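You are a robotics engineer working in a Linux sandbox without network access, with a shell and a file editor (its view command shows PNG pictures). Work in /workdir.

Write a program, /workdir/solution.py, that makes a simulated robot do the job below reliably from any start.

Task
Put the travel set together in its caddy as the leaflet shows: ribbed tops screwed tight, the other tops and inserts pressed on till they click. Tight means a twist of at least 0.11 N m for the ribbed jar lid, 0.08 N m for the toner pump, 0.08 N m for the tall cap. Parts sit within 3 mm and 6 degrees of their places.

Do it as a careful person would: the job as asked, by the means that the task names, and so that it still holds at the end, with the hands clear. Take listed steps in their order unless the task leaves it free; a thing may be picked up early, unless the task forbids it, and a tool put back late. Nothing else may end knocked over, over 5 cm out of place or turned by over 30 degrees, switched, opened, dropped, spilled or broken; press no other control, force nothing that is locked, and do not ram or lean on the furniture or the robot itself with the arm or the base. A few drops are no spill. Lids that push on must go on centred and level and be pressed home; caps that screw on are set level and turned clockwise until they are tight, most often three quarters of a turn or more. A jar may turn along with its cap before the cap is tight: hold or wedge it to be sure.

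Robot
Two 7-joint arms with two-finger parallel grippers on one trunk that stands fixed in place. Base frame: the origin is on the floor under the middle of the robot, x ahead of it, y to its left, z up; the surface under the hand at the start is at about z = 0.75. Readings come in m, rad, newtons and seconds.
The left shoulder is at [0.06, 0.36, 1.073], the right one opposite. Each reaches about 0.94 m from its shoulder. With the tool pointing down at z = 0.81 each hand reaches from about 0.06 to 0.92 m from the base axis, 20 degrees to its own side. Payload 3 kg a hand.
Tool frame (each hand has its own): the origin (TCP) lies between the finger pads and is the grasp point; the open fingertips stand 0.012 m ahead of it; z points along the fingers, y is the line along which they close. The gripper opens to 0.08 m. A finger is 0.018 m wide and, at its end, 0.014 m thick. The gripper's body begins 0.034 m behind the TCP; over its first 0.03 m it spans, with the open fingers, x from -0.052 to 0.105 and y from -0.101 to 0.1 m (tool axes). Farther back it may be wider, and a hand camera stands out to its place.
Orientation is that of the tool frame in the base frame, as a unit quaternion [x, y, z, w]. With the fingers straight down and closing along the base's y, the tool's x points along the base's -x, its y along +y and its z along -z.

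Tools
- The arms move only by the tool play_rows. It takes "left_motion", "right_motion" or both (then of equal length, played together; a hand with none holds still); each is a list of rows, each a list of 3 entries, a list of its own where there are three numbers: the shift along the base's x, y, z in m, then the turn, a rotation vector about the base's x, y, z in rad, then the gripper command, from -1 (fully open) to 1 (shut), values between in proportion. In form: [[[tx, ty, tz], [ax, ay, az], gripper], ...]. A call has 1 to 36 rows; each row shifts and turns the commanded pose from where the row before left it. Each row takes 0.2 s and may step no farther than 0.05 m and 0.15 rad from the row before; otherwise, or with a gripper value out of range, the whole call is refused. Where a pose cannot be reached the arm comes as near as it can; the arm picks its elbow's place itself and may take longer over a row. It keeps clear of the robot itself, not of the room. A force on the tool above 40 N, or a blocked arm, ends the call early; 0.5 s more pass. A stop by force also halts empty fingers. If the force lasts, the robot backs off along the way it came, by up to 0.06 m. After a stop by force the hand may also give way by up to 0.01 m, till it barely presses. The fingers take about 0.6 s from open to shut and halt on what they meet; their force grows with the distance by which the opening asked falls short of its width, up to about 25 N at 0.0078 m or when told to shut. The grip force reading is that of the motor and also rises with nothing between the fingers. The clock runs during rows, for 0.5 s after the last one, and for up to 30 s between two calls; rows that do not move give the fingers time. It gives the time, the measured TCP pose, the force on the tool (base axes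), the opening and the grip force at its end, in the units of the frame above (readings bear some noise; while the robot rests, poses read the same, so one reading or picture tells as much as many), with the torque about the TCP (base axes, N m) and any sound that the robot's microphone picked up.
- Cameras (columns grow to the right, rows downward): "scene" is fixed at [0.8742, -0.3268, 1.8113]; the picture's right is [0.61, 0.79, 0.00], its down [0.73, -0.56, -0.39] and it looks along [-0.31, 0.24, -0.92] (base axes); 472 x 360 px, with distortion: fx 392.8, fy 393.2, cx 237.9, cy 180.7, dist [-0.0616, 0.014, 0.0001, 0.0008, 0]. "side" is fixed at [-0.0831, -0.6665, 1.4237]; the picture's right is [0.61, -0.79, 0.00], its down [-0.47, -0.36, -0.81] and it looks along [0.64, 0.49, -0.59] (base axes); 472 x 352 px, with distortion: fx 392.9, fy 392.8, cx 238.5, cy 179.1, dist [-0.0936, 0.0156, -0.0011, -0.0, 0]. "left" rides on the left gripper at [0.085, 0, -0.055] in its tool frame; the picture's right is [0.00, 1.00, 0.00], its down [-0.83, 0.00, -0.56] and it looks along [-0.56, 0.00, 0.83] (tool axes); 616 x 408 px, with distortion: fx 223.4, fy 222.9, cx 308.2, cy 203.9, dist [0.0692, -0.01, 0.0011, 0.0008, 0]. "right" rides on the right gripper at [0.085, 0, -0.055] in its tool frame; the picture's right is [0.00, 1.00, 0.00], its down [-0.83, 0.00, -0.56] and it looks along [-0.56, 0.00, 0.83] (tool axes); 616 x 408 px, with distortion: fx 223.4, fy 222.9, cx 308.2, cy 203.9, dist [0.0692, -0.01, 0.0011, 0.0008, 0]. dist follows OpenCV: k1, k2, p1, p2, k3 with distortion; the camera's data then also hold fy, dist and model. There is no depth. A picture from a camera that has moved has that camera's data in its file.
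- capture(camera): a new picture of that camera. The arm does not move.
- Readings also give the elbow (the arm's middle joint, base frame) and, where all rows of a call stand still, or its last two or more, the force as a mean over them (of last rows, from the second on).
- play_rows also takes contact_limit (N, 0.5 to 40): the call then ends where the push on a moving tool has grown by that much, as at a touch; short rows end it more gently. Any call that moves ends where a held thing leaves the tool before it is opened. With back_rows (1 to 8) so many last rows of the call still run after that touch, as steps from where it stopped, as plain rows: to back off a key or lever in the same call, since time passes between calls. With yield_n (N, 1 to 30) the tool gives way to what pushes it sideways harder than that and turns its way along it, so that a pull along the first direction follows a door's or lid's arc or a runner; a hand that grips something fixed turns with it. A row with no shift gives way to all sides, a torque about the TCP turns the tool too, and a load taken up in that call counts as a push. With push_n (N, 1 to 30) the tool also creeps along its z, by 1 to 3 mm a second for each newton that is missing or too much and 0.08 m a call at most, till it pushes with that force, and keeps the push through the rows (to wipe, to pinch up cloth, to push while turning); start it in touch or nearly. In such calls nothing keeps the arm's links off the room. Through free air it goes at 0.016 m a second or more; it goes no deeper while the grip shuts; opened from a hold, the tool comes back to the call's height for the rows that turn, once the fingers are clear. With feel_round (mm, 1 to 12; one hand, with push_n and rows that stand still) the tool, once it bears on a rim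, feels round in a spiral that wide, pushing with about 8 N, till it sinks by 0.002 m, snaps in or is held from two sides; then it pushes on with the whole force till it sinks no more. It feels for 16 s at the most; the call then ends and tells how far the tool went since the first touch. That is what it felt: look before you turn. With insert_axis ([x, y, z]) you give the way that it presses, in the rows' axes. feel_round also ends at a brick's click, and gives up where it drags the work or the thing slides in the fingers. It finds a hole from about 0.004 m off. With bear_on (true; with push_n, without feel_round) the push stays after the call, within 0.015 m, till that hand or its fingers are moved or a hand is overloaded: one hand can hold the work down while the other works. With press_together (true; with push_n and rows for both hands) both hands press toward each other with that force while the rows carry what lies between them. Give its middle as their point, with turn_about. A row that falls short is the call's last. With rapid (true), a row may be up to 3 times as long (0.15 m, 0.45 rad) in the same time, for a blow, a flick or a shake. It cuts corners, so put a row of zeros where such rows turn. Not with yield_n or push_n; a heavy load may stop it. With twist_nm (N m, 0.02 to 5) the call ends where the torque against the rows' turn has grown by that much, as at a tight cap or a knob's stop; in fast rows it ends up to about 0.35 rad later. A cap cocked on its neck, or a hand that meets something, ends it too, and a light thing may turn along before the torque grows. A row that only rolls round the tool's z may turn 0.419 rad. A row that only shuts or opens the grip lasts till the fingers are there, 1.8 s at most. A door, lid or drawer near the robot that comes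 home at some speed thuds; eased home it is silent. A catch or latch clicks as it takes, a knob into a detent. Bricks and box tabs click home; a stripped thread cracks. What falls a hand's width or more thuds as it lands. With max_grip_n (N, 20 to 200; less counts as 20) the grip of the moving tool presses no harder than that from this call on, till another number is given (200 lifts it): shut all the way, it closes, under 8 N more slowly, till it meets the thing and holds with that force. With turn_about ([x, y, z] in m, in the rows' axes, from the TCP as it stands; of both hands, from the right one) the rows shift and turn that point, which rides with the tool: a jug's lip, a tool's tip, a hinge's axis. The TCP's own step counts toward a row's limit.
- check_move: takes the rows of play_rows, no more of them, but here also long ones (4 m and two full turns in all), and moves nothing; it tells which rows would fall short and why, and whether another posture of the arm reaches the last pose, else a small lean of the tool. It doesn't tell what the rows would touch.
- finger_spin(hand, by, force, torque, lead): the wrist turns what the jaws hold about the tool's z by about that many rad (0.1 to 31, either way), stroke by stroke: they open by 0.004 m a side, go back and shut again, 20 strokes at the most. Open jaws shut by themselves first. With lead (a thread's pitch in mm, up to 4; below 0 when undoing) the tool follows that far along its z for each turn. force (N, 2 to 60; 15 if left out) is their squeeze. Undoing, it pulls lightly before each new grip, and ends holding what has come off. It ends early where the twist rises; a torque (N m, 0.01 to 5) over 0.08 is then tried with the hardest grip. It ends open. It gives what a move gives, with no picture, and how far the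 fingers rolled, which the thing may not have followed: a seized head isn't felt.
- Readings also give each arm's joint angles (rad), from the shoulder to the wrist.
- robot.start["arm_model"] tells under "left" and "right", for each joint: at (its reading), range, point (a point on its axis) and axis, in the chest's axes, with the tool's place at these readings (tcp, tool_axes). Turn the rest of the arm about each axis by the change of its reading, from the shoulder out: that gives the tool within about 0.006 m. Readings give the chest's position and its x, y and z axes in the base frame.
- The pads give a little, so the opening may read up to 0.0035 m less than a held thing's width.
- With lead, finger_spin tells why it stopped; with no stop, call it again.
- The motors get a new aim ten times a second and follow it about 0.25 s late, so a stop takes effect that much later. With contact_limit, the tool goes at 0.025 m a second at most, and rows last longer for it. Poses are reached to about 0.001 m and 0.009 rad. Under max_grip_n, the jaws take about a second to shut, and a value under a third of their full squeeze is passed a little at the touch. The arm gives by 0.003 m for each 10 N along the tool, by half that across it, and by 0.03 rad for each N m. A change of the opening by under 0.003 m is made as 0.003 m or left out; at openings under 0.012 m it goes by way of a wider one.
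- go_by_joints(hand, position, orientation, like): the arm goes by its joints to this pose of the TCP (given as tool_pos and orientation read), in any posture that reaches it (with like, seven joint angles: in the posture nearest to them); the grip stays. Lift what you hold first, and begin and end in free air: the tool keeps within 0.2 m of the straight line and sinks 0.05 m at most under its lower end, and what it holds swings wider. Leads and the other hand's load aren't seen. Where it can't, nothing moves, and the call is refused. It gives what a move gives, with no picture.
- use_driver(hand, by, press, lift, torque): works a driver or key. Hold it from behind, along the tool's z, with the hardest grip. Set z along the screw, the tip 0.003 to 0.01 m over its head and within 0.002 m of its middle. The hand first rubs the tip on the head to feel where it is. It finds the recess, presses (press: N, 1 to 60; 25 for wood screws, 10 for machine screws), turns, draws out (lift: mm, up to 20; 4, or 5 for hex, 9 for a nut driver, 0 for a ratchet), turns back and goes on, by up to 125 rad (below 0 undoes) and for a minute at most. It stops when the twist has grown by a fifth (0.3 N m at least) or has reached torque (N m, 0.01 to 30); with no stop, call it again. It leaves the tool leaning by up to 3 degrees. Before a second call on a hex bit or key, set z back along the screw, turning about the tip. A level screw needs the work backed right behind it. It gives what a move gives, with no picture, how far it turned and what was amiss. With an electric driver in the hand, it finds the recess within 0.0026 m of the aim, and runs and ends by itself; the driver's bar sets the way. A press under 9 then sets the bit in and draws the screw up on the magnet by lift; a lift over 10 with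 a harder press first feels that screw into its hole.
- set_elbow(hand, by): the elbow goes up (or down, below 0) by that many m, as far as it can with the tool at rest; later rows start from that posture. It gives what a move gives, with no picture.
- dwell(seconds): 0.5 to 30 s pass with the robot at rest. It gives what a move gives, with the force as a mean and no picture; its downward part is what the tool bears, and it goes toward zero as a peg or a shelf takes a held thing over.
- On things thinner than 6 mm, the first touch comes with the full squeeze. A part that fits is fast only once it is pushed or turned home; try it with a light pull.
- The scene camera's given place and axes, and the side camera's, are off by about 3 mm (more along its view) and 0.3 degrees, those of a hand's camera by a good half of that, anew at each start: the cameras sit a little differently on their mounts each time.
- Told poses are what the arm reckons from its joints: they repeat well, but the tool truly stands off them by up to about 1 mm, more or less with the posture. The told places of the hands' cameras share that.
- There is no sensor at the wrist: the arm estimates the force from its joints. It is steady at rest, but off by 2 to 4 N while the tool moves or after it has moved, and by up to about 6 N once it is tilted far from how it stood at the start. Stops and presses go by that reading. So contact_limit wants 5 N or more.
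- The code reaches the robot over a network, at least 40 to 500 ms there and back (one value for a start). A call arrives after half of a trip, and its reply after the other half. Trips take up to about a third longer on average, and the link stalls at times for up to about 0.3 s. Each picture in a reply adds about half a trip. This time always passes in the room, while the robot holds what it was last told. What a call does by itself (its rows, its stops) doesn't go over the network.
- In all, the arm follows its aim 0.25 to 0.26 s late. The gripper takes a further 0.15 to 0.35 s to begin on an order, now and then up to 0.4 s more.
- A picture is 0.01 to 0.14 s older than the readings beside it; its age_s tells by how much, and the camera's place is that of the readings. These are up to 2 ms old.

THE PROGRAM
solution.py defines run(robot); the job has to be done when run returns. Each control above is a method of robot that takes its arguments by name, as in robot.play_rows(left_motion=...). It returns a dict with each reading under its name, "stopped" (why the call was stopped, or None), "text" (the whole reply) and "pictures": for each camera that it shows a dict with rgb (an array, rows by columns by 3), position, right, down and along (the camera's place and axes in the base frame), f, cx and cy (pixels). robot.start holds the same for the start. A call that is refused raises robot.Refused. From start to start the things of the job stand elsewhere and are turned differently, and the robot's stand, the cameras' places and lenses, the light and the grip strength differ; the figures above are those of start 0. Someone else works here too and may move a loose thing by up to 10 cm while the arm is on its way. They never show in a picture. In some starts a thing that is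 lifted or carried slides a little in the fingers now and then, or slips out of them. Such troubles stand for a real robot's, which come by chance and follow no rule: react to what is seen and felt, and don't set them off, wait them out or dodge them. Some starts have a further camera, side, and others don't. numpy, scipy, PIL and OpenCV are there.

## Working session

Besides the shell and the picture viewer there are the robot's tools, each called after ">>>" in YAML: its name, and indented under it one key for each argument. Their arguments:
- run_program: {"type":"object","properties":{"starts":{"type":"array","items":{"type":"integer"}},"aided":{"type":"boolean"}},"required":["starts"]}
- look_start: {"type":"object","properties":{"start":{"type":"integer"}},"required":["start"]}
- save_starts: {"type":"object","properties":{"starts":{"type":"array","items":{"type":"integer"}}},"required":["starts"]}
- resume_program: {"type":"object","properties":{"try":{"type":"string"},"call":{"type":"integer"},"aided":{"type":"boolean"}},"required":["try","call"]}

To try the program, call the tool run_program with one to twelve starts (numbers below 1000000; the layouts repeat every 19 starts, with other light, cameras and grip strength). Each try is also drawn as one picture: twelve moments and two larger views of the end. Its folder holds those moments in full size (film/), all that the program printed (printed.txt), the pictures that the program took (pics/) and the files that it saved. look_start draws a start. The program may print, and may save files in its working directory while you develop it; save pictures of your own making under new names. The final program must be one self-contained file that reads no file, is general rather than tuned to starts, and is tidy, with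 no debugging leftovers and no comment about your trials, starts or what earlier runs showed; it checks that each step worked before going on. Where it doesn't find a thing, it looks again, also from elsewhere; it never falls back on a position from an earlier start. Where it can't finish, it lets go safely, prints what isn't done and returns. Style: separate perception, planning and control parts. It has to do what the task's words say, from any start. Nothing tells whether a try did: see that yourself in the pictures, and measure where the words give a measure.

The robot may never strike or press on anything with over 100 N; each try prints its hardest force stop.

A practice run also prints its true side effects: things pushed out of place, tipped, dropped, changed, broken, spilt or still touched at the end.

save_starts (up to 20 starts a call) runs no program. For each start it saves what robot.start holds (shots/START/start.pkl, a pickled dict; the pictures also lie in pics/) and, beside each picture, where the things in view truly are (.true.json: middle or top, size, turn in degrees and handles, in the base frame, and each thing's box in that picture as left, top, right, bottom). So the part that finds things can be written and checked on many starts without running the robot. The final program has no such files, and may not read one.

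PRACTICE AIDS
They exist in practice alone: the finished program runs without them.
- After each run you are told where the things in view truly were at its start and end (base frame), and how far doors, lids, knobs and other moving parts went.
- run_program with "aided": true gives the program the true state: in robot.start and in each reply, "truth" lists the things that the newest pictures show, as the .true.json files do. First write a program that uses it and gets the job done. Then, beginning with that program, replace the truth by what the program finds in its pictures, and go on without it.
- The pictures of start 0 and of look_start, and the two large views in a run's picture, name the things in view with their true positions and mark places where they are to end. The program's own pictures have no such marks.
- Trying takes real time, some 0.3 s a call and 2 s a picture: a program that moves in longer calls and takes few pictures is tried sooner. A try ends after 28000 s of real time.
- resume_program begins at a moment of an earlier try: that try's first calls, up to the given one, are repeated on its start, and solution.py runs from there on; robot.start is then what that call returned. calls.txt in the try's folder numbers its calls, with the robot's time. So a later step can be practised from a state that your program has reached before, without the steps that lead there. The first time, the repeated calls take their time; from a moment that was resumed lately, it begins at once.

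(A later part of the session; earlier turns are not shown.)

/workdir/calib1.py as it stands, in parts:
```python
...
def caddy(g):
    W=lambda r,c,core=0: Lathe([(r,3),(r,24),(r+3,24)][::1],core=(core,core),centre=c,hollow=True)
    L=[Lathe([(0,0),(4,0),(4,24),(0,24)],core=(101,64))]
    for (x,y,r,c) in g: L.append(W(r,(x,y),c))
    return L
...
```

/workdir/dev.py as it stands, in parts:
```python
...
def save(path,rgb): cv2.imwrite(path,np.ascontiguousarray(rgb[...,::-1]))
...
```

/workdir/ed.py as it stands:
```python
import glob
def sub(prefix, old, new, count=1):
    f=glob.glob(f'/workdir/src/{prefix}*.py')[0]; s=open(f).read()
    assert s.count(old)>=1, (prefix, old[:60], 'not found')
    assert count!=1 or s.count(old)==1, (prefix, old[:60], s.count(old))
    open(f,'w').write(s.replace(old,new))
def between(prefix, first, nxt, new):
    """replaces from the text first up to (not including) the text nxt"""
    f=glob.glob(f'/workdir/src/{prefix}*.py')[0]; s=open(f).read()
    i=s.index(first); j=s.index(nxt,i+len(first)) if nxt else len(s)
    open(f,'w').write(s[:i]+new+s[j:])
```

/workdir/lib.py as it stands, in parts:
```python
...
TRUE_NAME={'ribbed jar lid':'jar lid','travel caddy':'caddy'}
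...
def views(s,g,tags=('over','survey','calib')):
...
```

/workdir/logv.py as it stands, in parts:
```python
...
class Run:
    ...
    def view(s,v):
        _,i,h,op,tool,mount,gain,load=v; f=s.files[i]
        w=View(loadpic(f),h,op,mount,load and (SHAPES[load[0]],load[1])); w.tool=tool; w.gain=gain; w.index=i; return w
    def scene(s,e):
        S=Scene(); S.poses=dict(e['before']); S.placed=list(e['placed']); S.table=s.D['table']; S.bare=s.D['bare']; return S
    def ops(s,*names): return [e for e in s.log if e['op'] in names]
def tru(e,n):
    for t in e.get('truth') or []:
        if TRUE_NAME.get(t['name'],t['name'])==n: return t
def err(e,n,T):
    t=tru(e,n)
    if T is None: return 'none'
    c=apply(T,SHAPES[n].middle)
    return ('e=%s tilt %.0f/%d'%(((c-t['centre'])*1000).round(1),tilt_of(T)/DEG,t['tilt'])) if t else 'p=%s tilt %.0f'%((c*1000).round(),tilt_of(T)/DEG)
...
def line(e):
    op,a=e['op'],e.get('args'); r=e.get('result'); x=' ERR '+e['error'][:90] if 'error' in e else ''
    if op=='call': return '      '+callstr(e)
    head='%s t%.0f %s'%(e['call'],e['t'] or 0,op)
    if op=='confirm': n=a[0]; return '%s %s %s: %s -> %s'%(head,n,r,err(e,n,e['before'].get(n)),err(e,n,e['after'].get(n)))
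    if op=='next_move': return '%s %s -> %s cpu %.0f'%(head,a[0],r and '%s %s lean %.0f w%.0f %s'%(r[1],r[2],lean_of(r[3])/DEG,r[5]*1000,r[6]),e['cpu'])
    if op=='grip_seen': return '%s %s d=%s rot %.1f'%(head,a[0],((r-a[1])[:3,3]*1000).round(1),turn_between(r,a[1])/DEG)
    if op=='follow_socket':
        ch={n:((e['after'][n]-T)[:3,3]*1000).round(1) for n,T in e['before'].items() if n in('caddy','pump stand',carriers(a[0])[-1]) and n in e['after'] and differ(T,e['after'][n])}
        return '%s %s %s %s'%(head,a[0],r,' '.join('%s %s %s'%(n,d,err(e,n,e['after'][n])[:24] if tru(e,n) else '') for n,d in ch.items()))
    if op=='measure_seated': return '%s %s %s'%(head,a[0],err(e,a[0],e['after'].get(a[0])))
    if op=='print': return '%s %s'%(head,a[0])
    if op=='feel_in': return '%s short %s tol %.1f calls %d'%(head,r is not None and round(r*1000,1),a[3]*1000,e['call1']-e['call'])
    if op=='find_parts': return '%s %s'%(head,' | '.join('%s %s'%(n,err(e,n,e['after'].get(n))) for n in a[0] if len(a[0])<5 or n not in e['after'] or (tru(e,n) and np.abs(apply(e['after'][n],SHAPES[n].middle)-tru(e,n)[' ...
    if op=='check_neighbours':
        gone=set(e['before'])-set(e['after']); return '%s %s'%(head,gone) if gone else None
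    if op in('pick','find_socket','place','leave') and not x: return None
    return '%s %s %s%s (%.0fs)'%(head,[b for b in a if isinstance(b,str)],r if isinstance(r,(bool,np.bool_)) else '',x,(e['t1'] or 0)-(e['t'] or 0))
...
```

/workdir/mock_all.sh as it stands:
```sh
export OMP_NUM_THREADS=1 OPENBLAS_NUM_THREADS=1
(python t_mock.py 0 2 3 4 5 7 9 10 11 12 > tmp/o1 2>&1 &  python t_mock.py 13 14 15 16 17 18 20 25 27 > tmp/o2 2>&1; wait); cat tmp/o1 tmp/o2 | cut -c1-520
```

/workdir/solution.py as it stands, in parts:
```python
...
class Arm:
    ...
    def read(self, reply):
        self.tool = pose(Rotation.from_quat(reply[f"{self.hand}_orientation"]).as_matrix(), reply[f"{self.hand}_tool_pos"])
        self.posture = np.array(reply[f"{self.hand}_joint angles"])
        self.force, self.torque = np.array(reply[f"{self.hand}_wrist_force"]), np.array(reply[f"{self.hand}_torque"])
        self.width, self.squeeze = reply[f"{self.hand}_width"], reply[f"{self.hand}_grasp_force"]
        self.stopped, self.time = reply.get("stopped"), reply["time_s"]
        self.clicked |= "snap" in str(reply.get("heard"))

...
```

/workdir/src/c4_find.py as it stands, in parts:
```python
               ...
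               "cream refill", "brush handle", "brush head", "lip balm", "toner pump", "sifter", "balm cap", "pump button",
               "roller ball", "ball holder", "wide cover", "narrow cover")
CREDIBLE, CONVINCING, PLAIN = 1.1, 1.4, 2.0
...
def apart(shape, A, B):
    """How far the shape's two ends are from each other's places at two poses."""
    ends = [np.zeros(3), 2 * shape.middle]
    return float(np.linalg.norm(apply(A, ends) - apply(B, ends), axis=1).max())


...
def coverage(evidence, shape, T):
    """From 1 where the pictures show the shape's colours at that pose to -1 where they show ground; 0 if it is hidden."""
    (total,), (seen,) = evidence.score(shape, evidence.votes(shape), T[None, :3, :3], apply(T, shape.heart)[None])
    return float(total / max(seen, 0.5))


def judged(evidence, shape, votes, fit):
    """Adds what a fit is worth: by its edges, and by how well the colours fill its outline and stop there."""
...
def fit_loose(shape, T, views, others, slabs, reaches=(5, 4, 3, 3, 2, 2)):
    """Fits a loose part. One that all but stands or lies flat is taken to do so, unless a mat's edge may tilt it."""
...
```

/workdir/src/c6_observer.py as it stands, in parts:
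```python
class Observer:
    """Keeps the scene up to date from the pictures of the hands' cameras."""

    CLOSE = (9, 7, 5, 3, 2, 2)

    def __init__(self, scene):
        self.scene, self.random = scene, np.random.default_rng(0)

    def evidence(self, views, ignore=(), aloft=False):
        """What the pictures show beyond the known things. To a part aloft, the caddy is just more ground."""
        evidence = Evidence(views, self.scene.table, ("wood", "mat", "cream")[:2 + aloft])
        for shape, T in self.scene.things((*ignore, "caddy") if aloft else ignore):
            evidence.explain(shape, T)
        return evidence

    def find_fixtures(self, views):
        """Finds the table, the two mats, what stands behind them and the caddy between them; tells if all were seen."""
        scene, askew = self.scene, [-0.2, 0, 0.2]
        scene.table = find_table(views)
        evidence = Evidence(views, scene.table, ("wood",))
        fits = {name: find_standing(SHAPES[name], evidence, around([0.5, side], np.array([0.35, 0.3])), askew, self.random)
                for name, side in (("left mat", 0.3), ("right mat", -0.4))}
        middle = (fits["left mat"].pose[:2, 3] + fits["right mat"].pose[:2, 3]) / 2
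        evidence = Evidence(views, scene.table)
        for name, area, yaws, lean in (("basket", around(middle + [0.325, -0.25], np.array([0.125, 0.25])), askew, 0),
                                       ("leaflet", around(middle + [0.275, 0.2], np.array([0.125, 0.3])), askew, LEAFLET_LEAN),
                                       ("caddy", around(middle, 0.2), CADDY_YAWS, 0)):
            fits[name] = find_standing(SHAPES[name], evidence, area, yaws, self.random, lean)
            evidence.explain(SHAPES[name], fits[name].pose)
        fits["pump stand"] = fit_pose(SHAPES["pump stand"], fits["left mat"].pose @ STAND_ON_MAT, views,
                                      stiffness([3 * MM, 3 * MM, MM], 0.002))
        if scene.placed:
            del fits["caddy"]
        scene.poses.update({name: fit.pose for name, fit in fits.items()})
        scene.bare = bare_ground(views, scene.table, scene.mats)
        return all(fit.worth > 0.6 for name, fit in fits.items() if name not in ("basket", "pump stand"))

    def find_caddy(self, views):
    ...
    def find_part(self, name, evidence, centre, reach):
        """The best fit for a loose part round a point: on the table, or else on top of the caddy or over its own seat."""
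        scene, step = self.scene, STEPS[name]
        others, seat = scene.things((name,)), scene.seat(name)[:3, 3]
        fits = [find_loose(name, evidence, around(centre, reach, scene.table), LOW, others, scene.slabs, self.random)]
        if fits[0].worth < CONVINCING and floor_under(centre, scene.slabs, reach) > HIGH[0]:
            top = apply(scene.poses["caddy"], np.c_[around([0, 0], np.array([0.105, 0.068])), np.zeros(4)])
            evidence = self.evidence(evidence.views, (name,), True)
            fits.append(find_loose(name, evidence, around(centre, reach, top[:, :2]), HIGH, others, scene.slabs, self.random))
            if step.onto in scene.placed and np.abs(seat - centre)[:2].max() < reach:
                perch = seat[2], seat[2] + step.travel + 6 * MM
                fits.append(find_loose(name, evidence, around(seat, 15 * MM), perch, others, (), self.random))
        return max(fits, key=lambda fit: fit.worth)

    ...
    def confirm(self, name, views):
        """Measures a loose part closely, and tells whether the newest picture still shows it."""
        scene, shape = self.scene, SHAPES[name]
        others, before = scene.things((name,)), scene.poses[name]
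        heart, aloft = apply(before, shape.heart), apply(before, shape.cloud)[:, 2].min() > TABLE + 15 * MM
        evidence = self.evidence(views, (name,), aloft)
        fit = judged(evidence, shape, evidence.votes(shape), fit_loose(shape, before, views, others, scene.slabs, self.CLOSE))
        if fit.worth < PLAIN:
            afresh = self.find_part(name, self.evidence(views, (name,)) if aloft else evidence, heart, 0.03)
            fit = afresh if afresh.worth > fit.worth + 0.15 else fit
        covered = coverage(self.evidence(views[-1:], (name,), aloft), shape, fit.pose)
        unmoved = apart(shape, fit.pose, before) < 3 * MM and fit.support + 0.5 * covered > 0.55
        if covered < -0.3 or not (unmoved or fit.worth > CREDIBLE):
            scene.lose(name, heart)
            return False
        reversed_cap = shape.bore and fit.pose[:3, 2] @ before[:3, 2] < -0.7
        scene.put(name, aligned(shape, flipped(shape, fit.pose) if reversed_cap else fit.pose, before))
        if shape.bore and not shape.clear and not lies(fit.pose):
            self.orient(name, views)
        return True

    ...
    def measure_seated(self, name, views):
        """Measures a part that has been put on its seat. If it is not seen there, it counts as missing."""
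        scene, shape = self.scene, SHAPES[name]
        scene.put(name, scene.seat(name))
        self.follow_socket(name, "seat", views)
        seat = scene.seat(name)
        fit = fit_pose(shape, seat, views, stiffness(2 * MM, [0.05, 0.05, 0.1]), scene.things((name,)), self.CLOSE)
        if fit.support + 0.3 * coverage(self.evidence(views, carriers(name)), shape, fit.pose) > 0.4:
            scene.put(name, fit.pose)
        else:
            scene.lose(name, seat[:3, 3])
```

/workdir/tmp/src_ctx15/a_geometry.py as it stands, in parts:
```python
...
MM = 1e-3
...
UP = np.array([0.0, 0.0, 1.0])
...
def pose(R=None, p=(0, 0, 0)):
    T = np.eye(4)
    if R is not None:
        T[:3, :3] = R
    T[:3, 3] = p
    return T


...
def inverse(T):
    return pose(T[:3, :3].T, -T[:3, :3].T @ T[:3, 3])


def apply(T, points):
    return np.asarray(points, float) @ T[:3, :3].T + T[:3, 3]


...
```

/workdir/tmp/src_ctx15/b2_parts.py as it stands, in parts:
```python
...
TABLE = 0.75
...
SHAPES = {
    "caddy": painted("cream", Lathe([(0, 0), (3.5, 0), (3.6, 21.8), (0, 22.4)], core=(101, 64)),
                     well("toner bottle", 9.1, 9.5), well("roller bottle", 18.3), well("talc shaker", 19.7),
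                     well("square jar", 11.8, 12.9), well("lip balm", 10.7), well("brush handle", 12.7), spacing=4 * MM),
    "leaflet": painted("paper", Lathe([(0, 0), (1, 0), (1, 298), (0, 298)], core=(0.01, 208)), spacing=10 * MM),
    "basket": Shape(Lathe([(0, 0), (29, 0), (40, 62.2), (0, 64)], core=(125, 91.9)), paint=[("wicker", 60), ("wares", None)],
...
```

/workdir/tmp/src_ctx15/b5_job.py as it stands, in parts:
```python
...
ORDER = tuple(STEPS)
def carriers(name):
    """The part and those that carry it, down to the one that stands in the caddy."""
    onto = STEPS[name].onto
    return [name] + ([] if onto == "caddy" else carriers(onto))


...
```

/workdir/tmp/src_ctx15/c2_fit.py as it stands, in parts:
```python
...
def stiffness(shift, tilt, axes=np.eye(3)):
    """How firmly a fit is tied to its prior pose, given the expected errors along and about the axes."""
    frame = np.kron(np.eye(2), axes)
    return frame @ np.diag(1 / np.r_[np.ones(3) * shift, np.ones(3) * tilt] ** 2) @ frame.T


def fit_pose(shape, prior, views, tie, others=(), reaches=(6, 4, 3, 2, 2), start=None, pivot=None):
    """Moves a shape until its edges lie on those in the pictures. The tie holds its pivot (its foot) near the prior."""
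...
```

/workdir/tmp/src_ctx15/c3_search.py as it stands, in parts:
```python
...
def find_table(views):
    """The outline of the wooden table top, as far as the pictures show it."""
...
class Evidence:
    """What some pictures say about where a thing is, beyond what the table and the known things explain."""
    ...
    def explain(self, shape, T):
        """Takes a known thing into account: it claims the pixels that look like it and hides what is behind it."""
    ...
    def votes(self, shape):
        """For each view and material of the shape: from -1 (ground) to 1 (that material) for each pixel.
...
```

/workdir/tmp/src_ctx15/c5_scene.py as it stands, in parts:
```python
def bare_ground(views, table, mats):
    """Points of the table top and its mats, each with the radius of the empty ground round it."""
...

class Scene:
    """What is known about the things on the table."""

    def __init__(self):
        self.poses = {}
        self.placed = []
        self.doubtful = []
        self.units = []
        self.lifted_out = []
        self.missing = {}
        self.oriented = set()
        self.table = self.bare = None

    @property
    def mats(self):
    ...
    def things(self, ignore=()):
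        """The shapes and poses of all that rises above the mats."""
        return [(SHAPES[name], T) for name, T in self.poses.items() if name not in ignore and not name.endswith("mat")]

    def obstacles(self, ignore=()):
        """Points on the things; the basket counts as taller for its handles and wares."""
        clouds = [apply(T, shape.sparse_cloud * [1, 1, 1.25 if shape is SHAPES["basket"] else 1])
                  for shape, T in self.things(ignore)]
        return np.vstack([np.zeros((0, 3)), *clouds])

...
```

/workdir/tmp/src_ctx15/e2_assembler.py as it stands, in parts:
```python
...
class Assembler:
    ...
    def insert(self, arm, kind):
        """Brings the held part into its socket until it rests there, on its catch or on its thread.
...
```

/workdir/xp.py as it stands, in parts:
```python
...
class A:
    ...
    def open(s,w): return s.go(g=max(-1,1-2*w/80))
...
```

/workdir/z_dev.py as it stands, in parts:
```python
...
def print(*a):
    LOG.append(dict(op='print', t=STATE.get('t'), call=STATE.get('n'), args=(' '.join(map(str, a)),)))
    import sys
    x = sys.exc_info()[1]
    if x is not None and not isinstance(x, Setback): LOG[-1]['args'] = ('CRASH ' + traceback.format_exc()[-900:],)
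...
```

```bash
cd /workdir; cat > t_bare.py <<'EOF'
from logv import *
tiles=[]
for r in sys.argv[1:]:
    R=Run(r); e=R.ops('find_fixtures')[1]; S=R.scene(e); S.poses=e['after']; views=[R.view(v) for v in e['args'][0]]
    table=find_table(views); pts,rad=bare_ground(views,table,S.mats)
    img=np.zeros((300,450,3),np.uint8); px=lambda p:(int((0.9-p[1])*250),int((1.2-p[0])*250))
    for p,q in zip(pts,rad): cv2.circle(img,px(p),2,(60,160,60) if q>0.004 else (200,40,40) if q>=0 else (70,70,70),-1)
    for p in S.obstacles()[::7]: cv2.circle(img,px(p),0,(255,255,255),-1)
    for t in e.get('truth') or []:
        if TRUE_NAME.get(t['name'],t['name']) not in SHAPES: cv2.circle(img,px(t['centre']),4,(255,255,0),1); print(r,t['name'],np.round(t['centre'],2),t.get('size'))
    tiles.append(img)
from PIL import Image
Image.fromarray(np.vstack([np.hstack(tiles[i:i+3]) for i in range(0,len(tiles),3)])).save('tmp/a.png')
EOF
python t_bare.py 41_16 41_3 41_0 41_8 41_5 41_11 | head -30
```

```text
(no output)
```

View /workdir/tmp/a.png

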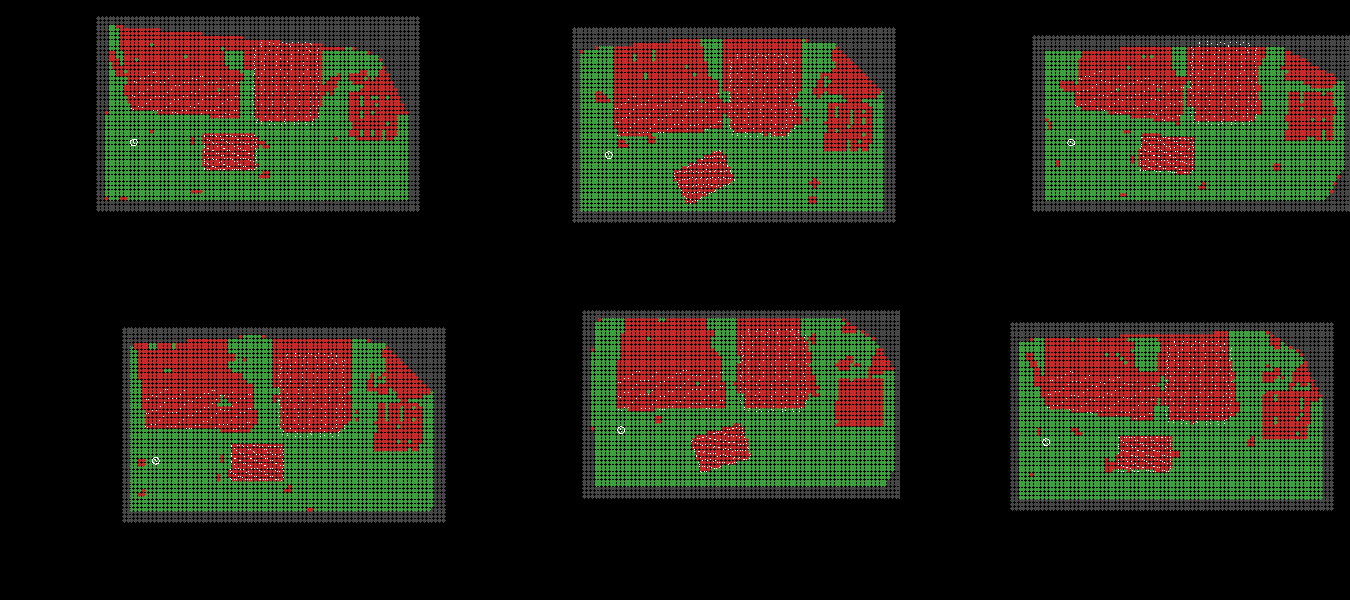

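```bash
cd /workdir; cat > tmp/e4.py <<'EOF'
import sys; sys.path.insert(0,'/workdir')
from ed import *
sub('c5','''class Scene:
''','''def clutter(points, radii, basket):
    """Columns of points on whatever takes up the ground beside the basket; it may be tall."""
    behind, aside, _ = apply(inverse(basket), points).T
    feet = points[(radii == 0) & (behind > -0.06) & (aside < -0.14)]
    return (feet[:, None] + np.outer(np.arange(0.01, 0.22, 0.025), UP)).reshape(-1, 3)


class Scene:
''')
sub('c5','''        self.table = self.bare = None
''','''        self.table = self.bare = None
        self.clutter = np.zeros((0, 3))
''')
sub('c5','np.vstack([np.zeros((0, 3)), *clouds])','np.vstack([self.clutter, *clouds])')
sub('c6','''        scene.bare = bare_ground(views, scene.table, scene.mats)
''','''        scene.bare = bare_ground(views, scene.table, scene.mats)
        scene.clutter = clutter(*scene.bare, scene.poses["basket"])
''')
EOF
python tmp/e4.py
cat > t_clut.py <<'EOF'
from logv import *
for d in sorted(glob.glob('runs/03[458]_*/log.pkl')+glob.glob('runs/041_*/log.pkl')):
    r=d.split('/')[1].replace('start','').lstrip('0'); R=Run(r); e=R.ops('find_fixtures')[-1]; P=e['after']
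    c=clutter(*R.D['bare'],P['basket']); l=apply(inverse(P['right mat']),c)[::9]
    print(r,len(l),(l.min(0)[:2].round(2),l.max(0)[:2].round(2)) if len(l) else '', 'nearest to the mat %.2f'%np.linalg.norm(np.maximum(np.abs(l[:,:2])-[0.118,0.133],0),axis=1).min() if len(l) else '')
EOF
python t_clut.py | awk '{print $1,$2,$NF}' | tr '\n' ';'
cat > t_ball.py <<'EOF'
from logv import *
name='roller ball'; shape=SHAPES[name]
for d in sorted(glob.glob('runs/03[458]_*/log.pkl')+glob.glob('runs/041_*/log.pkl')):
    r=d.split('/')[1].replace('start','').lstrip('0'); R=Run(r)
    for e in R.ops('measure_seated'):
        if e['args'][0]!=name: continue
        S=R.scene(e); S.poses=dict(e['after']); O=Observer(S); views=[R.view(v) for v in e['args'][1]]
        seat=S.seat(name); fit=fit_pose(shape, seat, views, stiffness(2 * MM, [0.05, 0.05, 0.1]), S.things((name,)), O.CLOSE)
        c0=coverage(O.evidence(views,carriers(name)),shape,fit.pose); c1=coverage(O.evidence(views,carriers(name),True),shape,fit.pose)
        ev=Evidence(views,S.table,('wood','mat','cream','grey','orange')); c2=coverage(ev,shape,fit.pose)
        t=tru(e,name)
        print(r,e['call'],len(views),'s%.2f c %.2f %.2f %.2f dz %.1f'%(fit.support,c0,c1,c2,(fit.pose[2,3]-seat[2,3])*1000),'' if t is None else 'T' if abs(t['centre'][2]-0.833)<0.004 else 'G',flush=True)
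EOF
python t_ball.py | column -c 200
```

```text
34_13 186 0.17;34_3 170 0.18;34_40 152 0.16;34_44 116 0.17;34_46 140 0.15;34_48 157 0.17;34_49 92 0.16;34_50 95 0.15;34_53 91 0.15;34_54 93 0.16;34_55 142 0.16;34_56 91 0.15;35_3 158 0.18;35_53 91 0.15;35_57 101 0.14;35_58 165 0.17;35_61 82 0.17;35_62 99 0.16;35_64 126 0.16;35_66 90 0.17;35_68 111 0.16;35_69 99 0.15;35_70 173 0.16;35_71 123 0.17;38_58 147 0.17;38_59 152 0.14;38_60 168 0.18;38_62 105 0.17;38_63 104 0.16;38_65 155 0.16;38_67 160 0.17;38_73 97 0.17;38_74 144 0.16;38_75 99 0.15;38_80 89 0.15;38_88 82 0.15;41_0 115 0.16;41_11 98 0.15;41_14 93 0.17;41_16 147 0.15;41_18 94 0.15;41_3 190 0.19;41_5 93 0.17;41_8 152 0.15;bash: column: command not found
Traceback (most recent call last):
  File "/workdir/t_ball.py", line 12, in <module>
    print(r,e['call'],len(views),'s%.2f c %.2f %.2f %.2f dz %.1f'%(fit.support,c0,c1,c2,(fit.pose[2,3]-seat[2,3])*1000),'' if t is None else 'T' if abs(t['centre'][2]-0.833)<0.004 else 'G',flush=True)
    ~~~~~^^^^^^^^^^^^^^^^^^^^^^^^^^^^^^^^^^^^^^^^^^^^^^^^^^^^^^^^^^^^^^^^^^^^^^^^^^^^^^^^^^^^^^^^^^^^^^^^^^^^^^^^^^^^^^^^^^^^^^^^^^^^^^^^^^^^^^^^^^^^^^^^^^^^^^^^^^^^^^^^^^^^^^^^^^^^^^^^^^^^^^^^^^^^^^^
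BrokenPipeError: [Errno 32] Broken pipe
Exception ignored on flushing sys.stdout:
BrokenPipeError: [Errno 32] Broken pipe
```

```bash
cd /workdir; python t_ball.py | paste - - | cut -c1-140
```

```text
34_13 513 1 s0.67 c 0.00 0.71 0.62 dz -0.1 T	34_40 416 1 s0.98 c 0.44 0.78 0.59 dz 0.5 T
34_44 436 1 s0.83 c 0.00 0.84 0.74 dz 0.3 T	34_46 432 1 s0.96 c 0.00 0.94 0.84 dz 0.3 T
34_48 405 1 s0.88 c 0.00 0.85 0.81 dz 0.0 T	34_49 418 1 s0.95 c 0.06 0.82 0.73 dz 0.2 T
34_50 475 1 s0.89 c 0.00 0.90 0.83 dz -0.2 T	34_53 480 1 s0.87 c 0.00 0.84 0.76 dz 0.3 T
34_54 442 1 s0.84 c 0.03 0.91 0.85 dz 0.3 T	34_55 477 1 s0.90 c 0.00 0.85 0.70 dz 0.3 T
34_56 421 1 s0.95 c 0.00 0.93 0.83 dz 0.1 T	35_3 486 1 s0.91 c 0.00 0.93 0.74 dz 0.2 T
35_53 408 1 s0.87 c 0.00 0.82 0.75 dz -0.3 T	35_57 441 1 s0.97 c 0.77 0.92 0.82 dz 0.2 T
35_61 466 1 s0.77 c 0.00 0.90 0.76 dz 0.6 T	35_62 564 1 s0.98 c 0.37 0.83 0.74 dz 0.2 T
35_64 432 1 s0.98 c 0.00 0.90 0.81 dz 0.2 T	35_66 487 1 s0.98 c 0.38 0.83 0.74 dz 0.4 T
35_68 528 1 s0.93 c 0.00 0.85 0.78 dz 0.2 T	35_69 491 1 s0.71 c 0.00 0.91 0.78 dz 0.1 T
35_70 663 1 s0.52 c 0.00 0.52 0.46 dz 0.1 T	35_71 440 1 s0.76 c 0.00 0.89 0.79 dz 0.3 T
38_58 430 1 s0.95 c 0.42 0.86 0.75 dz 0.2 T	38_59 396 1 s0.84 c 0.00 0.86 0.77 dz -0.0 T
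38_60 415 1 s0.91 c 0.00 0.92 0.82 dz 0.2 T	38_62 459 1 s0.98 c 0.10 0.88 0.80 dz 0.0 T
38_63 448 1 s0.82 c 0.00 0.81 0.74 dz 0.3 T	38_65 530 1 s0.98 c 0.00 0.91 0.80 dz 0.2 T
38_67 407 1 s0.92 c 0.00 0.80 0.76 dz 0.0 T	38_74 480 1 s0.82 c 0.00 0.83 0.72 dz 0.4 T
38_75 464 1 s0.95 c 0.07 0.86 0.80 dz 0.2 T	38_80 489 1 s0.75 c 0.00 0.87 0.77 dz 0.0 T
38_88 460 1 s0.96 c 0.00 0.86 0.77 dz -0.1 T	41_0 558 2 s0.72 c -0.02 0.60 -0.53 dz -0.5 G
41_0 639 2 s0.71 c -0.04 0.62 -0.54 dz -0.4 G	41_0 792 2 s0.71 c -0.02 0.68 -0.45 dz -0.5 G
41_0 841 2 s0.70 c -0.04 0.61 -0.53 dz -0.7 G	41_0 1060 2 s0.70 c 0.01 0.71 -0.47 dz -0.3 G
41_0 1156 2 s0.64 c 0.04 0.85 -0.52 dz -0.8 G	41_0 1224 2 s0.71 c -0.03 0.62 -0.54 dz -0.1 G
41_0 1301 2 s0.71 c -0.01 0.69 -0.53 dz -0.3 G	41_0 1365 2 s0.73 c 0.01 0.69 -0.54 dz -0.6 G
41_11 520 1 s0.98 c 0.07 0.78 0.72 dz 0.4 T	41_14 831 1 s0.90 c 0.00 0.88 0.80 dz 0.1 T
41_18 496 1 s0.96 c 0.07 0.91 0.86 dz 0.1 T	41_3 1615 2 s0.71 c 0.05 0.81 -0.43 dz -0.3 G
41_5 733 2 s0.67 c 0.01 0.78 -0.66 dz -1.0 G	41_5 771 1 s0.93 c 0.31 0.83 0.75 dz 0.3 T
41_8 586 1 s0.98 c 0.00 0.90 0.87 dz 0.4 T	
```

```bash
cd /workdir; cat > tmp/e5.py <<'EOF'
import sys; sys.path.insert(0,'/workdir')
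from ed import *
between('c6','    def evidence(','    def find_fixtures','''    def evidence(self, views, ignore=(), backdrop=()):
        """What the pictures show beyond the known things. Those of the backdrop count as mere ground."""
        evidence = Evidence(views, self.scene.table, ("wood", "mat", *(SHAPES[name].paint[0][0] for name in backdrop)))
        for shape, T in self.scene.things((*ignore, *backdrop)):
            evidence.explain(shape, T)
        return evidence

''')
sub('c6','self.evidence(evidence.views, (name,), True)','self.evidence(evidence.views, (name,), ("caddy",))')
between('c6','''        others, before = scene.things((name,)), scene.poses[name]''','''        unmoved =''','''        others, before = scene.things((name,)), scene.poses[name]
        backdrop = ("caddy",) if apply(before, shape.cloud)[:, 2].min() > TABLE + 15 * MM else ()
        evidence, heart = self.evidence(views, (name,), backdrop), apply(before, shape.heart)
        fit = judged(evidence, shape, evidence.votes(shape), fit_loose(shape, before, views, others, scene.slabs, self.CLOSE))
        if fit.worth < PLAIN:
            afresh = self.find_part(name, self.evidence(views, (name,)), heart, 0.03)
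            fit = afresh if afresh.worth > fit.worth + 0.15 else fit
        covered = coverage(self.evidence(views[-1:], (name,), backdrop), shape, fit.pose)
''')
sub('c6','''        if fit.support + 0.3 * coverage(self.evidence(views, carriers(name)), shape, fit.pose) > 0.4:
''','''        backdrop = ("caddy", "ball holder") if name == "roller ball" else ()
        covered = coverage(self.evidence(views, carriers(name), backdrop), shape, fit.pose)
        if fit.support + 0.3 * covered > 0.4 and covered > -0.25:
''')
EOF
python tmp/e5.py; awk 'length>130' src/*.py
cat > t_ms.py <<'EOF'
"""re-runs measure_seated and confirm on the logs; prints where the outcome differs"""
from logv import *
import collections
n=collections.Counter()
for r in sys.argv[1:]:
    R=Run(r)
    for e in R.ops('measure_seated','confirm'):
        name=e['args'][0]
        if name not in SHAPES or 'error' in e: continue
        if e['op']=='confirm' and apply(e['before'][name],SHAPES[name].cloud)[:,2].min()<TABLE+15*MM and n['all']%6: n['all']+=1; continue
        n['all']+=1; S=R.scene(e); O=Observer(S); views=[R.view(v) for v in e['args'][1]]
        getattr(O,e['op'])(name,views); old,new=e['after'].get(name),S.poses.get(name); n[e['op']]+=1
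        if (old is None)!=(new is None) or (old is not None and apart(SHAPES[name],old,new)>1.5*MM):
            print(r,e['call'],e['op'],name,'|',err(e,name,old),'|',err(e,name,new),flush=True)
print(n)
EOF
(python t_ms.py 41_3 41_16 41_11 41_0 38_58 38_59 38_60 38_62 38_63 38_65 > tmp/s1 2>&1 &  python t_ms.py 41_8 41_5 41_14 41_18 38_67 38_74 38_75 38_80 38_88 35_70 > tmp/s2 2>&1; wait); cat tmp/s1 tmp/s2 | cut -c1-160
```

```text
41_3 115 confirm lip balm | e=[ 1.1 16.1 -2.4] tilt 96/89 | e=[ 2.   3.7 -1.5] tilt 90/89
41_3 499 confirm ball holder | none | e=[ 1.1 -0.1  1.6] tilt 151/71
41_3 555 confirm ball holder | e=[-25.1  87.9  -4.3] tilt 0/71 | none
41_3 1615 measure_seated roller ball | e=[511.7 795.3 821.9] tilt 0/129 | none
41_3 1619 confirm roller ball | e=[508.5 812.9 772.3] tilt 0/129 | e=[511.  792.9 822.7] tilt 0/129
41_16 814 confirm ball holder | none | e=[-0.7  1.5 -0.3] tilt 59/44
41_16 915 confirm ball holder | none | e=[-0.3  0.9  1.5] tilt 0/44
41_16 973 confirm ball holder | none | e=[-2.  -2.8 -1.6] tilt 49/44
41_11 215 confirm balm cap | e=[0.6 0.6 0.6] tilt 180/180 | e=[ 1.3 -0.4  2.5] tilt 172/180
41_0 558 measure_seated roller ball | e=[408.6 148.3 822.6] tilt 0/122 | none
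41_0 639 measure_seated roller ball | e=[408.9 147.2 822.4] tilt 0/122 | none
41_0 792 measure_seated roller ball | e=[409.  148.7 822.6] tilt 0/122 | none
41_0 841 measure_seated roller ball | e=[409.1 148.3 822.4] tilt 0/122 | none
41_0 845 confirm roller ball | e=[408.7 148.4 822. ] tilt 0/122 | none
41_0 938 confirm roller ball | e=[409.3 135.5 772. ] tilt 0/122 | e=[408.6 147.9 823.9] tilt 0/122
41_0 1060 measure_seated roller ball | e=[407.9 147.5 822.4] tilt 0/122 | none
41_0 1156 measure_seated roller ball | e=[407.8 148.6 822.6] tilt 0/122 | none
41_0 1162 confirm roller ball | e=[441.6 170.8 772.4] tilt 0/122 | none
41_0 1179 confirm roller ball | e=[247.5 -21.2 755.1] tilt 0/122 | none
41_0 1224 measure_seated roller ball | e=[408.  147.6 822.6] tilt 0/122 | none
41_0 1238 confirm roller ball | e=[426.  154.  769.3] tilt 0/122 | none
41_0 1301 measure_seated roller ball | e=[407.9 147.8 822.3] tilt 0/122 | none
41_0 1325 confirm roller ball | e=[431.6 150.8 772.3] tilt 0/122 | none
41_0 1365 measure_seated roller ball | e=[407.9 147.7 822. ] tilt 0/122 | none
Counter({'all': 467, 'measure_seated': 128, 'confirm': 96})
41_8 784 confirm talc cap | p=[ 554. -114.  792.] tilt 84 | none
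41_5 733 measure_seated roller ball | e=[29.2  6.9 47.5] tilt 0/90 | none
41_14 50 confirm brush handle | e=[-6.1 -7.2 -1.6] tilt 90/91 | e=[-5.2 -3.4  0.6] tilt 89/91
Counter({'all': 423, 'measure_seated': 121, 'confirm': 63})
```

```bash
cd /workdir; cat > t_cov.py <<'EOF'
from logv import *
import collections
D=collections.defaultdict(list)
for d in sorted(glob.glob('runs/03[458]_*/log.pkl')+glob.glob('runs/041_*/log.pkl'))[int(sys.argv[1])::2]:
    r=d.split('/')[1].replace('start','').lstrip('0'); R=Run(r)
    for e in R.ops('measure_seated'):
        name=e['args'][0]
        if name not in e['after'] or name=='roller ball' or name not in SHAPES: continue
        S=R.scene(e); S.poses=dict(e['after']); O=Observer(S); views=[R.view(v) for v in e['args'][1]]; shape=SHAPES[name]
        fit=fit_pose(shape, S.seat(name), views, stiffness(2 * MM, [0.05, 0.05, 0.1]), S.things((name,)), O.CLOSE)
        D[name].append((fit.support,*[coverage(O.evidence(views,carriers(name),b),shape,fit.pose) for b in ((),('caddy',))]))
for k,v in D.items():
    v=np.array(v); print('%-14s n%d s min %.2f | c0 min %.2f med %.2f sum min %.2f| c1 min %.2f med %.2f sum min %.2f'%(k,len(v),v[:,0].min(),v[:,1].min(),np.median(v[:,1]),(v[:,0]+.3*v[:,1]).min(),v[:,2].min(),np.median(v[:,2]),(v[:,0]+.3*v[:,2]).min()))
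EOF
(python t_cov.py 0 > tmp/s1 2>&1 & python t_cov.py 1 > tmp/s2 2>&1; wait); cat tmp/s1 tmp/s2 | sort
```

```text
ball holder    n1 s min 0.42 | c0 min -0.02 med -0.02 sum min 0.41| c1 min 0.84 med 0.84 sum min 0.67
brush handle   n22 s min 0.59 | c0 min 0.45 med 0.59 sum min 0.76| c1 min 0.39 med 0.47 sum min 0.73
brush handle   n22 s min 0.59 | c0 min 0.48 med 0.60 sum min 0.77| c1 min 0.35 med 0.47 sum min 0.73
brush handle with the wide cover n1 s min 0.59 | c0 min 0.24 med 0.24 sum min 0.66| c1 min 0.56 med 0.56 sum min 0.75
cream refill   n22 s min 0.78 | c0 min 0.06 med 0.12 sum min 0.82| c1 min 0.11 med 0.18 sum min 0.83
cream refill   n22 s min 0.83 | c0 min 0.08 med 0.12 sum min 0.87| c1 min 0.12 med 0.17 sum min 0.88
jar lid        n23 s min 0.67 | c0 min 0.25 med 0.36 sum min 0.78| c1 min 0.25 med 0.36 sum min 0.78
jar lid        n23 s min 0.68 | c0 min 0.28 med 0.35 sum min 0.80| c1 min 0.28 med 0.35 sum min 0.80
lip balm       n22 s min 0.63 | c0 min 0.40 med 0.47 sum min 0.76| c1 min 0.02 med 0.33 sum min 0.64
lip balm       n22 s min 0.65 | c0 min 0.29 med 0.47 sum min 0.78| c1 min -0.11 med 0.41 sum min 0.72
roller bottle  n21 s min 0.34 | c0 min 0.37 med 0.54 sum min 0.56| c1 min 0.35 med 0.53 sum min 0.55
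roller bottle  n22 s min 0.62 | c0 min 0.25 med 0.58 sum min 0.70| c1 min 0.24 med 0.56 sum min 0.70
roller bottle with the ball holder n1 s min 0.73 | c0 min 0.11 med 0.11 sum min 0.76| c1 min 0.36 med 0.36 sum min 0.83
roller bottle with the ball holder n1 s min 0.77 | c0 min 0.19 med 0.19 sum min 0.83| c1 min 0.48 med 0.48 sum min 0.92
sifter         n1 s min 0.86 | c0 min 0.07 med 0.07 sum min 0.88| c1 min -0.02 med -0.02 sum min 0.85
square jar     n22 s min 0.72 | c0 min 0.44 med 0.67 sum min 0.89| c1 min 0.42 med 0.66 sum min 0.88
square jar     n22 s min 0.74 | c0 min 0.52 med 0.64 sum min 0.93| c1 min 0.51 med 0.62 sum min 0.93
square jar with the jar lid n1 s min 0.78 | c0 min 0.64 med 0.64 sum min 0.97| c1 min 0.64 med 0.64 sum min 0.97
talc shaker    n22 s min 0.53 | c0 min 0.17 med 0.41 sum min 0.66| c1 min 0.15 med 0.37 sum min 0.65
talc shaker    n22 s min 0.53 | c0 min 0.21 med 0.46 sum min 0.66| c1 min 0.18 med 0.44 sum min 0.65
talc shaker with the sifter n1 s min 0.78 | c0 min 0.34 med 0.34 sum min 0.88| c1 min 0.09 med 0.09 sum min 0.80
talc shaker with the talc cap n1 s min 0.71 | c0 min 0.43 med 0.43 sum min 0.83| c1 min 0.41 med 0.41 sum min 0.83
talc shaker with the talc cap n1 s min 0.74 | c0 min 0.44 med 0.44 sum min 0.87| c1 min 0.42 med 0.42 sum min 0.86
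tall cap       n19 s min 0.55 | c0 min 0.71 med 0.91 sum min 0.82| c1 min 0.88 med 0.94 sum min 0.83
tall cap       n20 s min 0.52 | c0 min 0.39 med 0.90 sum min 0.78| c1 min 0.84 med 0.95 sum min 0.81
toner bottle   n22 s min 0.69 | c0 min 0.47 med 0.64 sum min 0.83| c1 min 0.38 med 0.58 sum min 0.81
toner bottle   n22 s min 0.71 | c0 min 0.46 med 0.62 sum min 0.86| c1 min 0.36 med 0.54 sum min 0.84
toner bottle with the narrow cover n1 s min 0.82 | c0 min 0.54 med 0.54 sum min 0.98| c1 min 0.25 med 0.25 sum min 0.89
toner bottle with the toner pump n1 s min 0.65 | c0 min 0.59 med 0.59 sum min 0.83| c1 min 0.35 med 0.35 sum min 0.75
toner pump     n19 s min 0.66 | c0 min -0.09 med -0.07 sum min 0.64| c1 min -0.21 med 0.58 sum min 0.72
toner pump     n21 s min 0.61 | c0 min -0.09 med -0.08 sum min 0.59| c1 min 0.12 med 0.59 sum min 0.77
```

```bash
cd /workdir; cat > tmp/e6.py <<'EOF'
import sys; sys.path.insert(0,'/workdir')
from ed import *
sub('c6','''class Observer:
''','''def backdrop_of(name):
    """The pale things before which a part is seen when it is over the caddy."""
    return ("caddy", "ball holder") if name == "roller ball" else ("caddy",)


class Observer:
''')
sub('c6','self.evidence(evidence.views, (name,), ("caddy",))','self.evidence(evidence.views, (name,), backdrop_of(name))')
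sub('c6','''backdrop = ("caddy",) if apply(before''','''backdrop = backdrop_of(name) if apply(before''')
sub('c6','''backdrop = ("caddy", "ball holder") if name == "roller ball" else ()''','''backdrop = backdrop_of(name) if name == "roller ball" else ()''')
EOF
python tmp/e6.py; awk 'length>130' src/*.py
(python t_ms.py 41_3 41_0 > tmp/s1 2>&1 &  python t_ghost.py 41_5 41_14 41_0 41_3 41_16 > tmp/s2 2>&1; wait); grep -v "none$" tmp/s1 | cut -c1-160;  sort tmp/s2| awk '!($0 ~ /w(1\.[7-9]|2\.)/)'
```

```text
41_3 115 confirm lip balm | e=[ 1.1 16.1 -2.4] tilt 96/89 | e=[ 2.   3.7 -1.5] tilt 90/89
41_3 499 confirm ball holder | none | e=[ 1.1 -0.1  1.6] tilt 151/71
Counter({'all': 158, 'confirm': 48, 'measure_seated': 37})
? 41_0   168 wide cover    L w1.69 s0.82 fill 0.85 seen 0.91 pts 220/3 ov 0.0 err -1
? 41_14  246 wide cover    L w1.58 s0.74 fill 0.83 seen 0.95 pts 234/3 ov 0.0 err -1
? 41_14  518 sifter        P w1.34 s0.90 fill -0.01 seen 0.94 pts 176/3 ov -0.0 err -1
? 41_14  530 sifter        L w0.93 s0.36 fill 0.90 seen 0.18 pts  91/5 ov 0.0 err -1
? 41_14  530 sifter        P w1.11 s0.77 fill -0.05 seen 0.58 pts 165/5 ov 0.0 err -1
? 41_16  598 talc cap      L w1.57 s0.80 fill 0.35 seen 1.06 pts 243/3 ov 0.0 err -1
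G 41_16  454 ball holder   H w1.06 s0.66 fill 0.57 seen 0.07 pts  49/5 ov 0.0 err 58
G 41_16  454 ball holder   L w0.99 s0.64 fill 0.87 seen 0.11 pts  65/5 ov 0.0 err 83
G 41_3   374 roller ball   L w0.90 s0.57 fill 0.05 seen 0.58 pts  63/5 ov 0.0 err 1294
G 41_3   551 ball holder   L w0.91 s0.61 fill -0.01 seen 0.32 pts  61/3 ov 0.0 err 288
G 41_3   629 roller ball   L w0.93 s0.60 fill 0.03 seen 0.55 pts  67/5 ov 0.0 err 1294
G 41_5   480 talc shaker   H w0.93 s0.39 fill 0.42 seen 0.67 pts 455/3 ov 0.0 err 9
G 41_5   717 roller ball   L w0.98 s0.29 fill 0.89 seen 0.44 pts  80/5 ov 0.0 err 576
T 41_0   241 jar lid       P w1.32 s0.73 fill 0.22 seen 1.07 pts 301/3 ov 14.4 err 1
T 41_0   264 jar lid       P w1.35 s0.76 fill 0.24 seen 0.79 pts 395/5 ov 14.2 err 1
T 41_16  251 jar lid       P w1.38 s0.78 fill 0.21 seen 1.06 pts 297/3 ov 14.5 err 1
T 41_16  261 jar lid       P w1.34 s0.81 fill 0.18 seen 0.55 pts 280/5 ov 14.5 err 1
T 41_16  336 talc shaker   L w1.40 s0.65 fill 0.52 seen 0.66 pts 436/3 ov 0.0 err 1
T 41_16  373 roller bottle L w1.62 s0.82 fill 0.54 seen 0.54 pts 390/3 ov 0.0 err 1
T 41_16  444 ball holder   P w1.45 s0.47 fill 0.76 seen 0.96 pts 302/3 ov 0.1 err 4
T 41_16  454 ball holder   P w1.56 s0.78 fill 0.86 seen 0.20 pts 112/5 ov 0.6 err 2
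T 41_16  783 ball holder   P w1.48 s0.71 fill 0.54 seen 0.57 pts 327/5 ov 0.0 err 2
T 41_3   485 ball holder   H w1.33 s0.50 fill 0.61 seen 0.90 pts 300/3 ov 0.0 err 3
T 41_3   495 ball holder   H w1.01 s0.50 fill 0.62 seen 0.19 pts 101/5 ov 0.0 err 3
T 41_3   505 ball holder   H w1.25 s0.50 fill 0.51 seen 0.95 pts 307/3 ov 0.0 err 5
T 41_3   515 ball holder   H w1.05 s0.51 fill 0.69 seen 0.17 pts  92/5 ov 0.0 err 4
T 41_3   526 ball holder   H w0.90 s0.46 fill 0.30 seen 0.46 pts 261/5 ov 0.0 err 5
T 41_3   551 ball holder   H w1.57 s0.66 fill 0.68 seen 0.78 pts 272/3 ov 0.0 err 1
T 41_3  1058 narrow cover  L w1.58 s0.59 fill 0.72 seen 0.93 pts 202/3 ov 0.0 err 1
T 41_5   480 talc shaker   L w1.33 s0.59 fill 0.55 seen 0.67 pts 432/3 ov 0.0 err 1
T 41_5   707 roller ball   H w1.55 s0.67 fill 0.56 seen 0.94 pts 104/3 ov 0.0 err 2
T 41_5   717 roller ball   H w1.43 s0.81 fill 0.36 seen 0.38 pts  72/5 ov 0.0 err 1
T 41_5   728 roller ball   H w1.53 s0.81 fill 0.51 seen 0.38 pts  83/5 ov 0.0 err 2
```

```bash
cd /workdir; cat z_seed.py; python - <<'EOF'
from logv import *
for r,c in (('41_16',444),('41_3',485),('41_8',468),('41_5',707)):
    R=Run(r)
    e=[e for e in R.ops('find_parts') if e['call']==c][0]; s=[x for x in R.ops('search') if x['call']<=c][-1]
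    print(r,'search at',s['call'],s['args'],len(e['placed']),e['placed']==list(ORDER[:len(e['placed'])]), [p for p in ORDER[:len(e['placed'])] if p not in e['placed']])
EOF
bash mock_all.sh > /dev/null 2>&1; cat tmp/o1 tmp/o2 | grep -c "THE TRAVEL SET IS COMPLETE"
```

```text
_survey = Assembler.survey
def _seeded(self):
    if not self.scene.placed:
        views = self.overview()
        for name in ORDER[:SEEDED]:
            self.scene.put(name, self.scene.seat(name)); self.scene.settle(name)
    return _survey(self)
Assembler.survey = _seeded
41_16 search at 438 ('ball holder',) 12 True []
41_3 search at 478 ('ball holder',) 12 True []
41_8 search at 462 ('talc cap',) 14 True []
41_5 search at 701 ('roller ball',) 15 True []
19
```

```bash
cd /workdir; (cat src/*.py z_dev.py z_seed.py; echo "SEEDED = 12") > solution.py; python -c "import ast;ast.parse(open('solution.py').read())"; cat brief.py | head -30
```

```text
import subprocess,sys,re
for r in sys.argv[1:]:
    t=subprocess.run(['python','summ.py',r],capture_output=True,text=True).stdout
    t=t.replace('Setback: the ','!').replace(' slipped out of the fingers.',' SLIP').replace(' is not quite where it seemed to be.',' notquite').replace(' has been moved.',' moved').replace('  ',' ')
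    items=[i for i in t.strip().split(' | ') if not re.match(r"\d+ search|screw \w+ True|REFUSED|[a-z ]+ [ep]=",i)]
    items=[re.sub(r'e=\[([^\]]*)\]',lambda m:'e%.0f'%max(abs(float(x)) for x in m.group(1).split()),re.sub(r' t\d+ ',' ',i)) for i in items]
    print('|'.join(items).replace('plan ','>').replace('found ','F ').replace('floor ','f').replace('tilt ','t'))
```

>>> resume_program:
  try: "runs/041_start16"
  call: 438
  aided: true

```text
start 16: the program ran to its end; ended at 4612 s after 1515 calls; force stops 1, the hardest at 41 N; side effects: ts balm cap on the floor; picture: runs/042_start16/film.png
truly, at the start (base frame, m): travel caddy middle [0.59, -0.02, 0.762], turned -90.0 degrees; square jar middle [0.526, 0.248, 0.776], turned 179.0 degrees; cream refill middle [0.571, 0.17, 0.779], turned 108.0 degrees; toner bottle middle [0.634, 0.134, 0.798], turned 107.0 degrees; lip balm middle [0.586, 0.24, 0.781], turned -115.0 degrees; roller bottle middle [0.656, 0.287, 0.788], turned -170.0 degrees; roller ball middle [0.487, -0.231, 0.766], turned 20.0 degrees; talc shaker middle [0.49, -0.332, 0.789], turned 86.0 degrees; brush handle middle [0.622, -0.154, 0.777], turned 102.0 degrees; ribbed jar lid middle [0.465, 0.173, 0.767], turned -90.0 degrees; toner pump middle [0.455, 0.345, 0.769], turned -72.0 degrees; pump button middle [0.584, 0.319, 0.763], turned -11.0 degrees; narrow cover middle [0.524, 0.372, 0.768], turned 154.0 degrees; balm cap middle [0.405, 0.404, 0.76], turned 68.0 degrees; ball holder middle [0.439, 0.112, 0.76], turned 163.0 degrees; tall cap middle [0.504, -0.157, 0.772], turned 110.0 degrees
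truly, at the end (base frame, m): travel caddy middle [0.589, -0.019, 0.762], turned -92.0 degrees; square jar middle [0.557, 0.049, 0.776], turned 88.0 degrees; cream refill middle [0.556, 0.049, 0.783], turned 89.0 degrees; toner bottle middle [0.625, 0.048, 0.798], turned 89.0 degrees; lip balm middle [0.555, -0.018, 0.781], turned -147.0 degrees; roller bottle middle [0.623, -0.02, 0.788], turned 142.0 degrees; roller ball middle [0.487, -0.231, 0.766], turned 20.0 degrees; talc shaker middle [0.622, -0.088, 0.789], turned 65.0 degrees; brush handle middle [0.553, -0.086, 0.783], turned 111.0 degrees; ribbed jar lid middle [0.557, 0.049, 0.8], turned 170.0 degrees; toner pump middle [0.629, 0.366, 0.804], turned 112.0 degrees; pump button middle [0.584, 0.319, 0.763], turned -11.0 degrees; narrow cover middle [0.54, 0.28, 0.768], turned 160.0 degrees; balm cap middle [0.237, -0.996, 0.011], turned -46.0 degrees; ball holder middle [0.428, -0.053, 0.76], turned 132.0 degrees; tall cap middle [0.504, -0.157, 0.772], turned 110.0 degrees
t=4612 cpu=1024 setbacks=6 Not done: brush handle with the wide cover, lip balm with the balm cap, talc shaker with t
```

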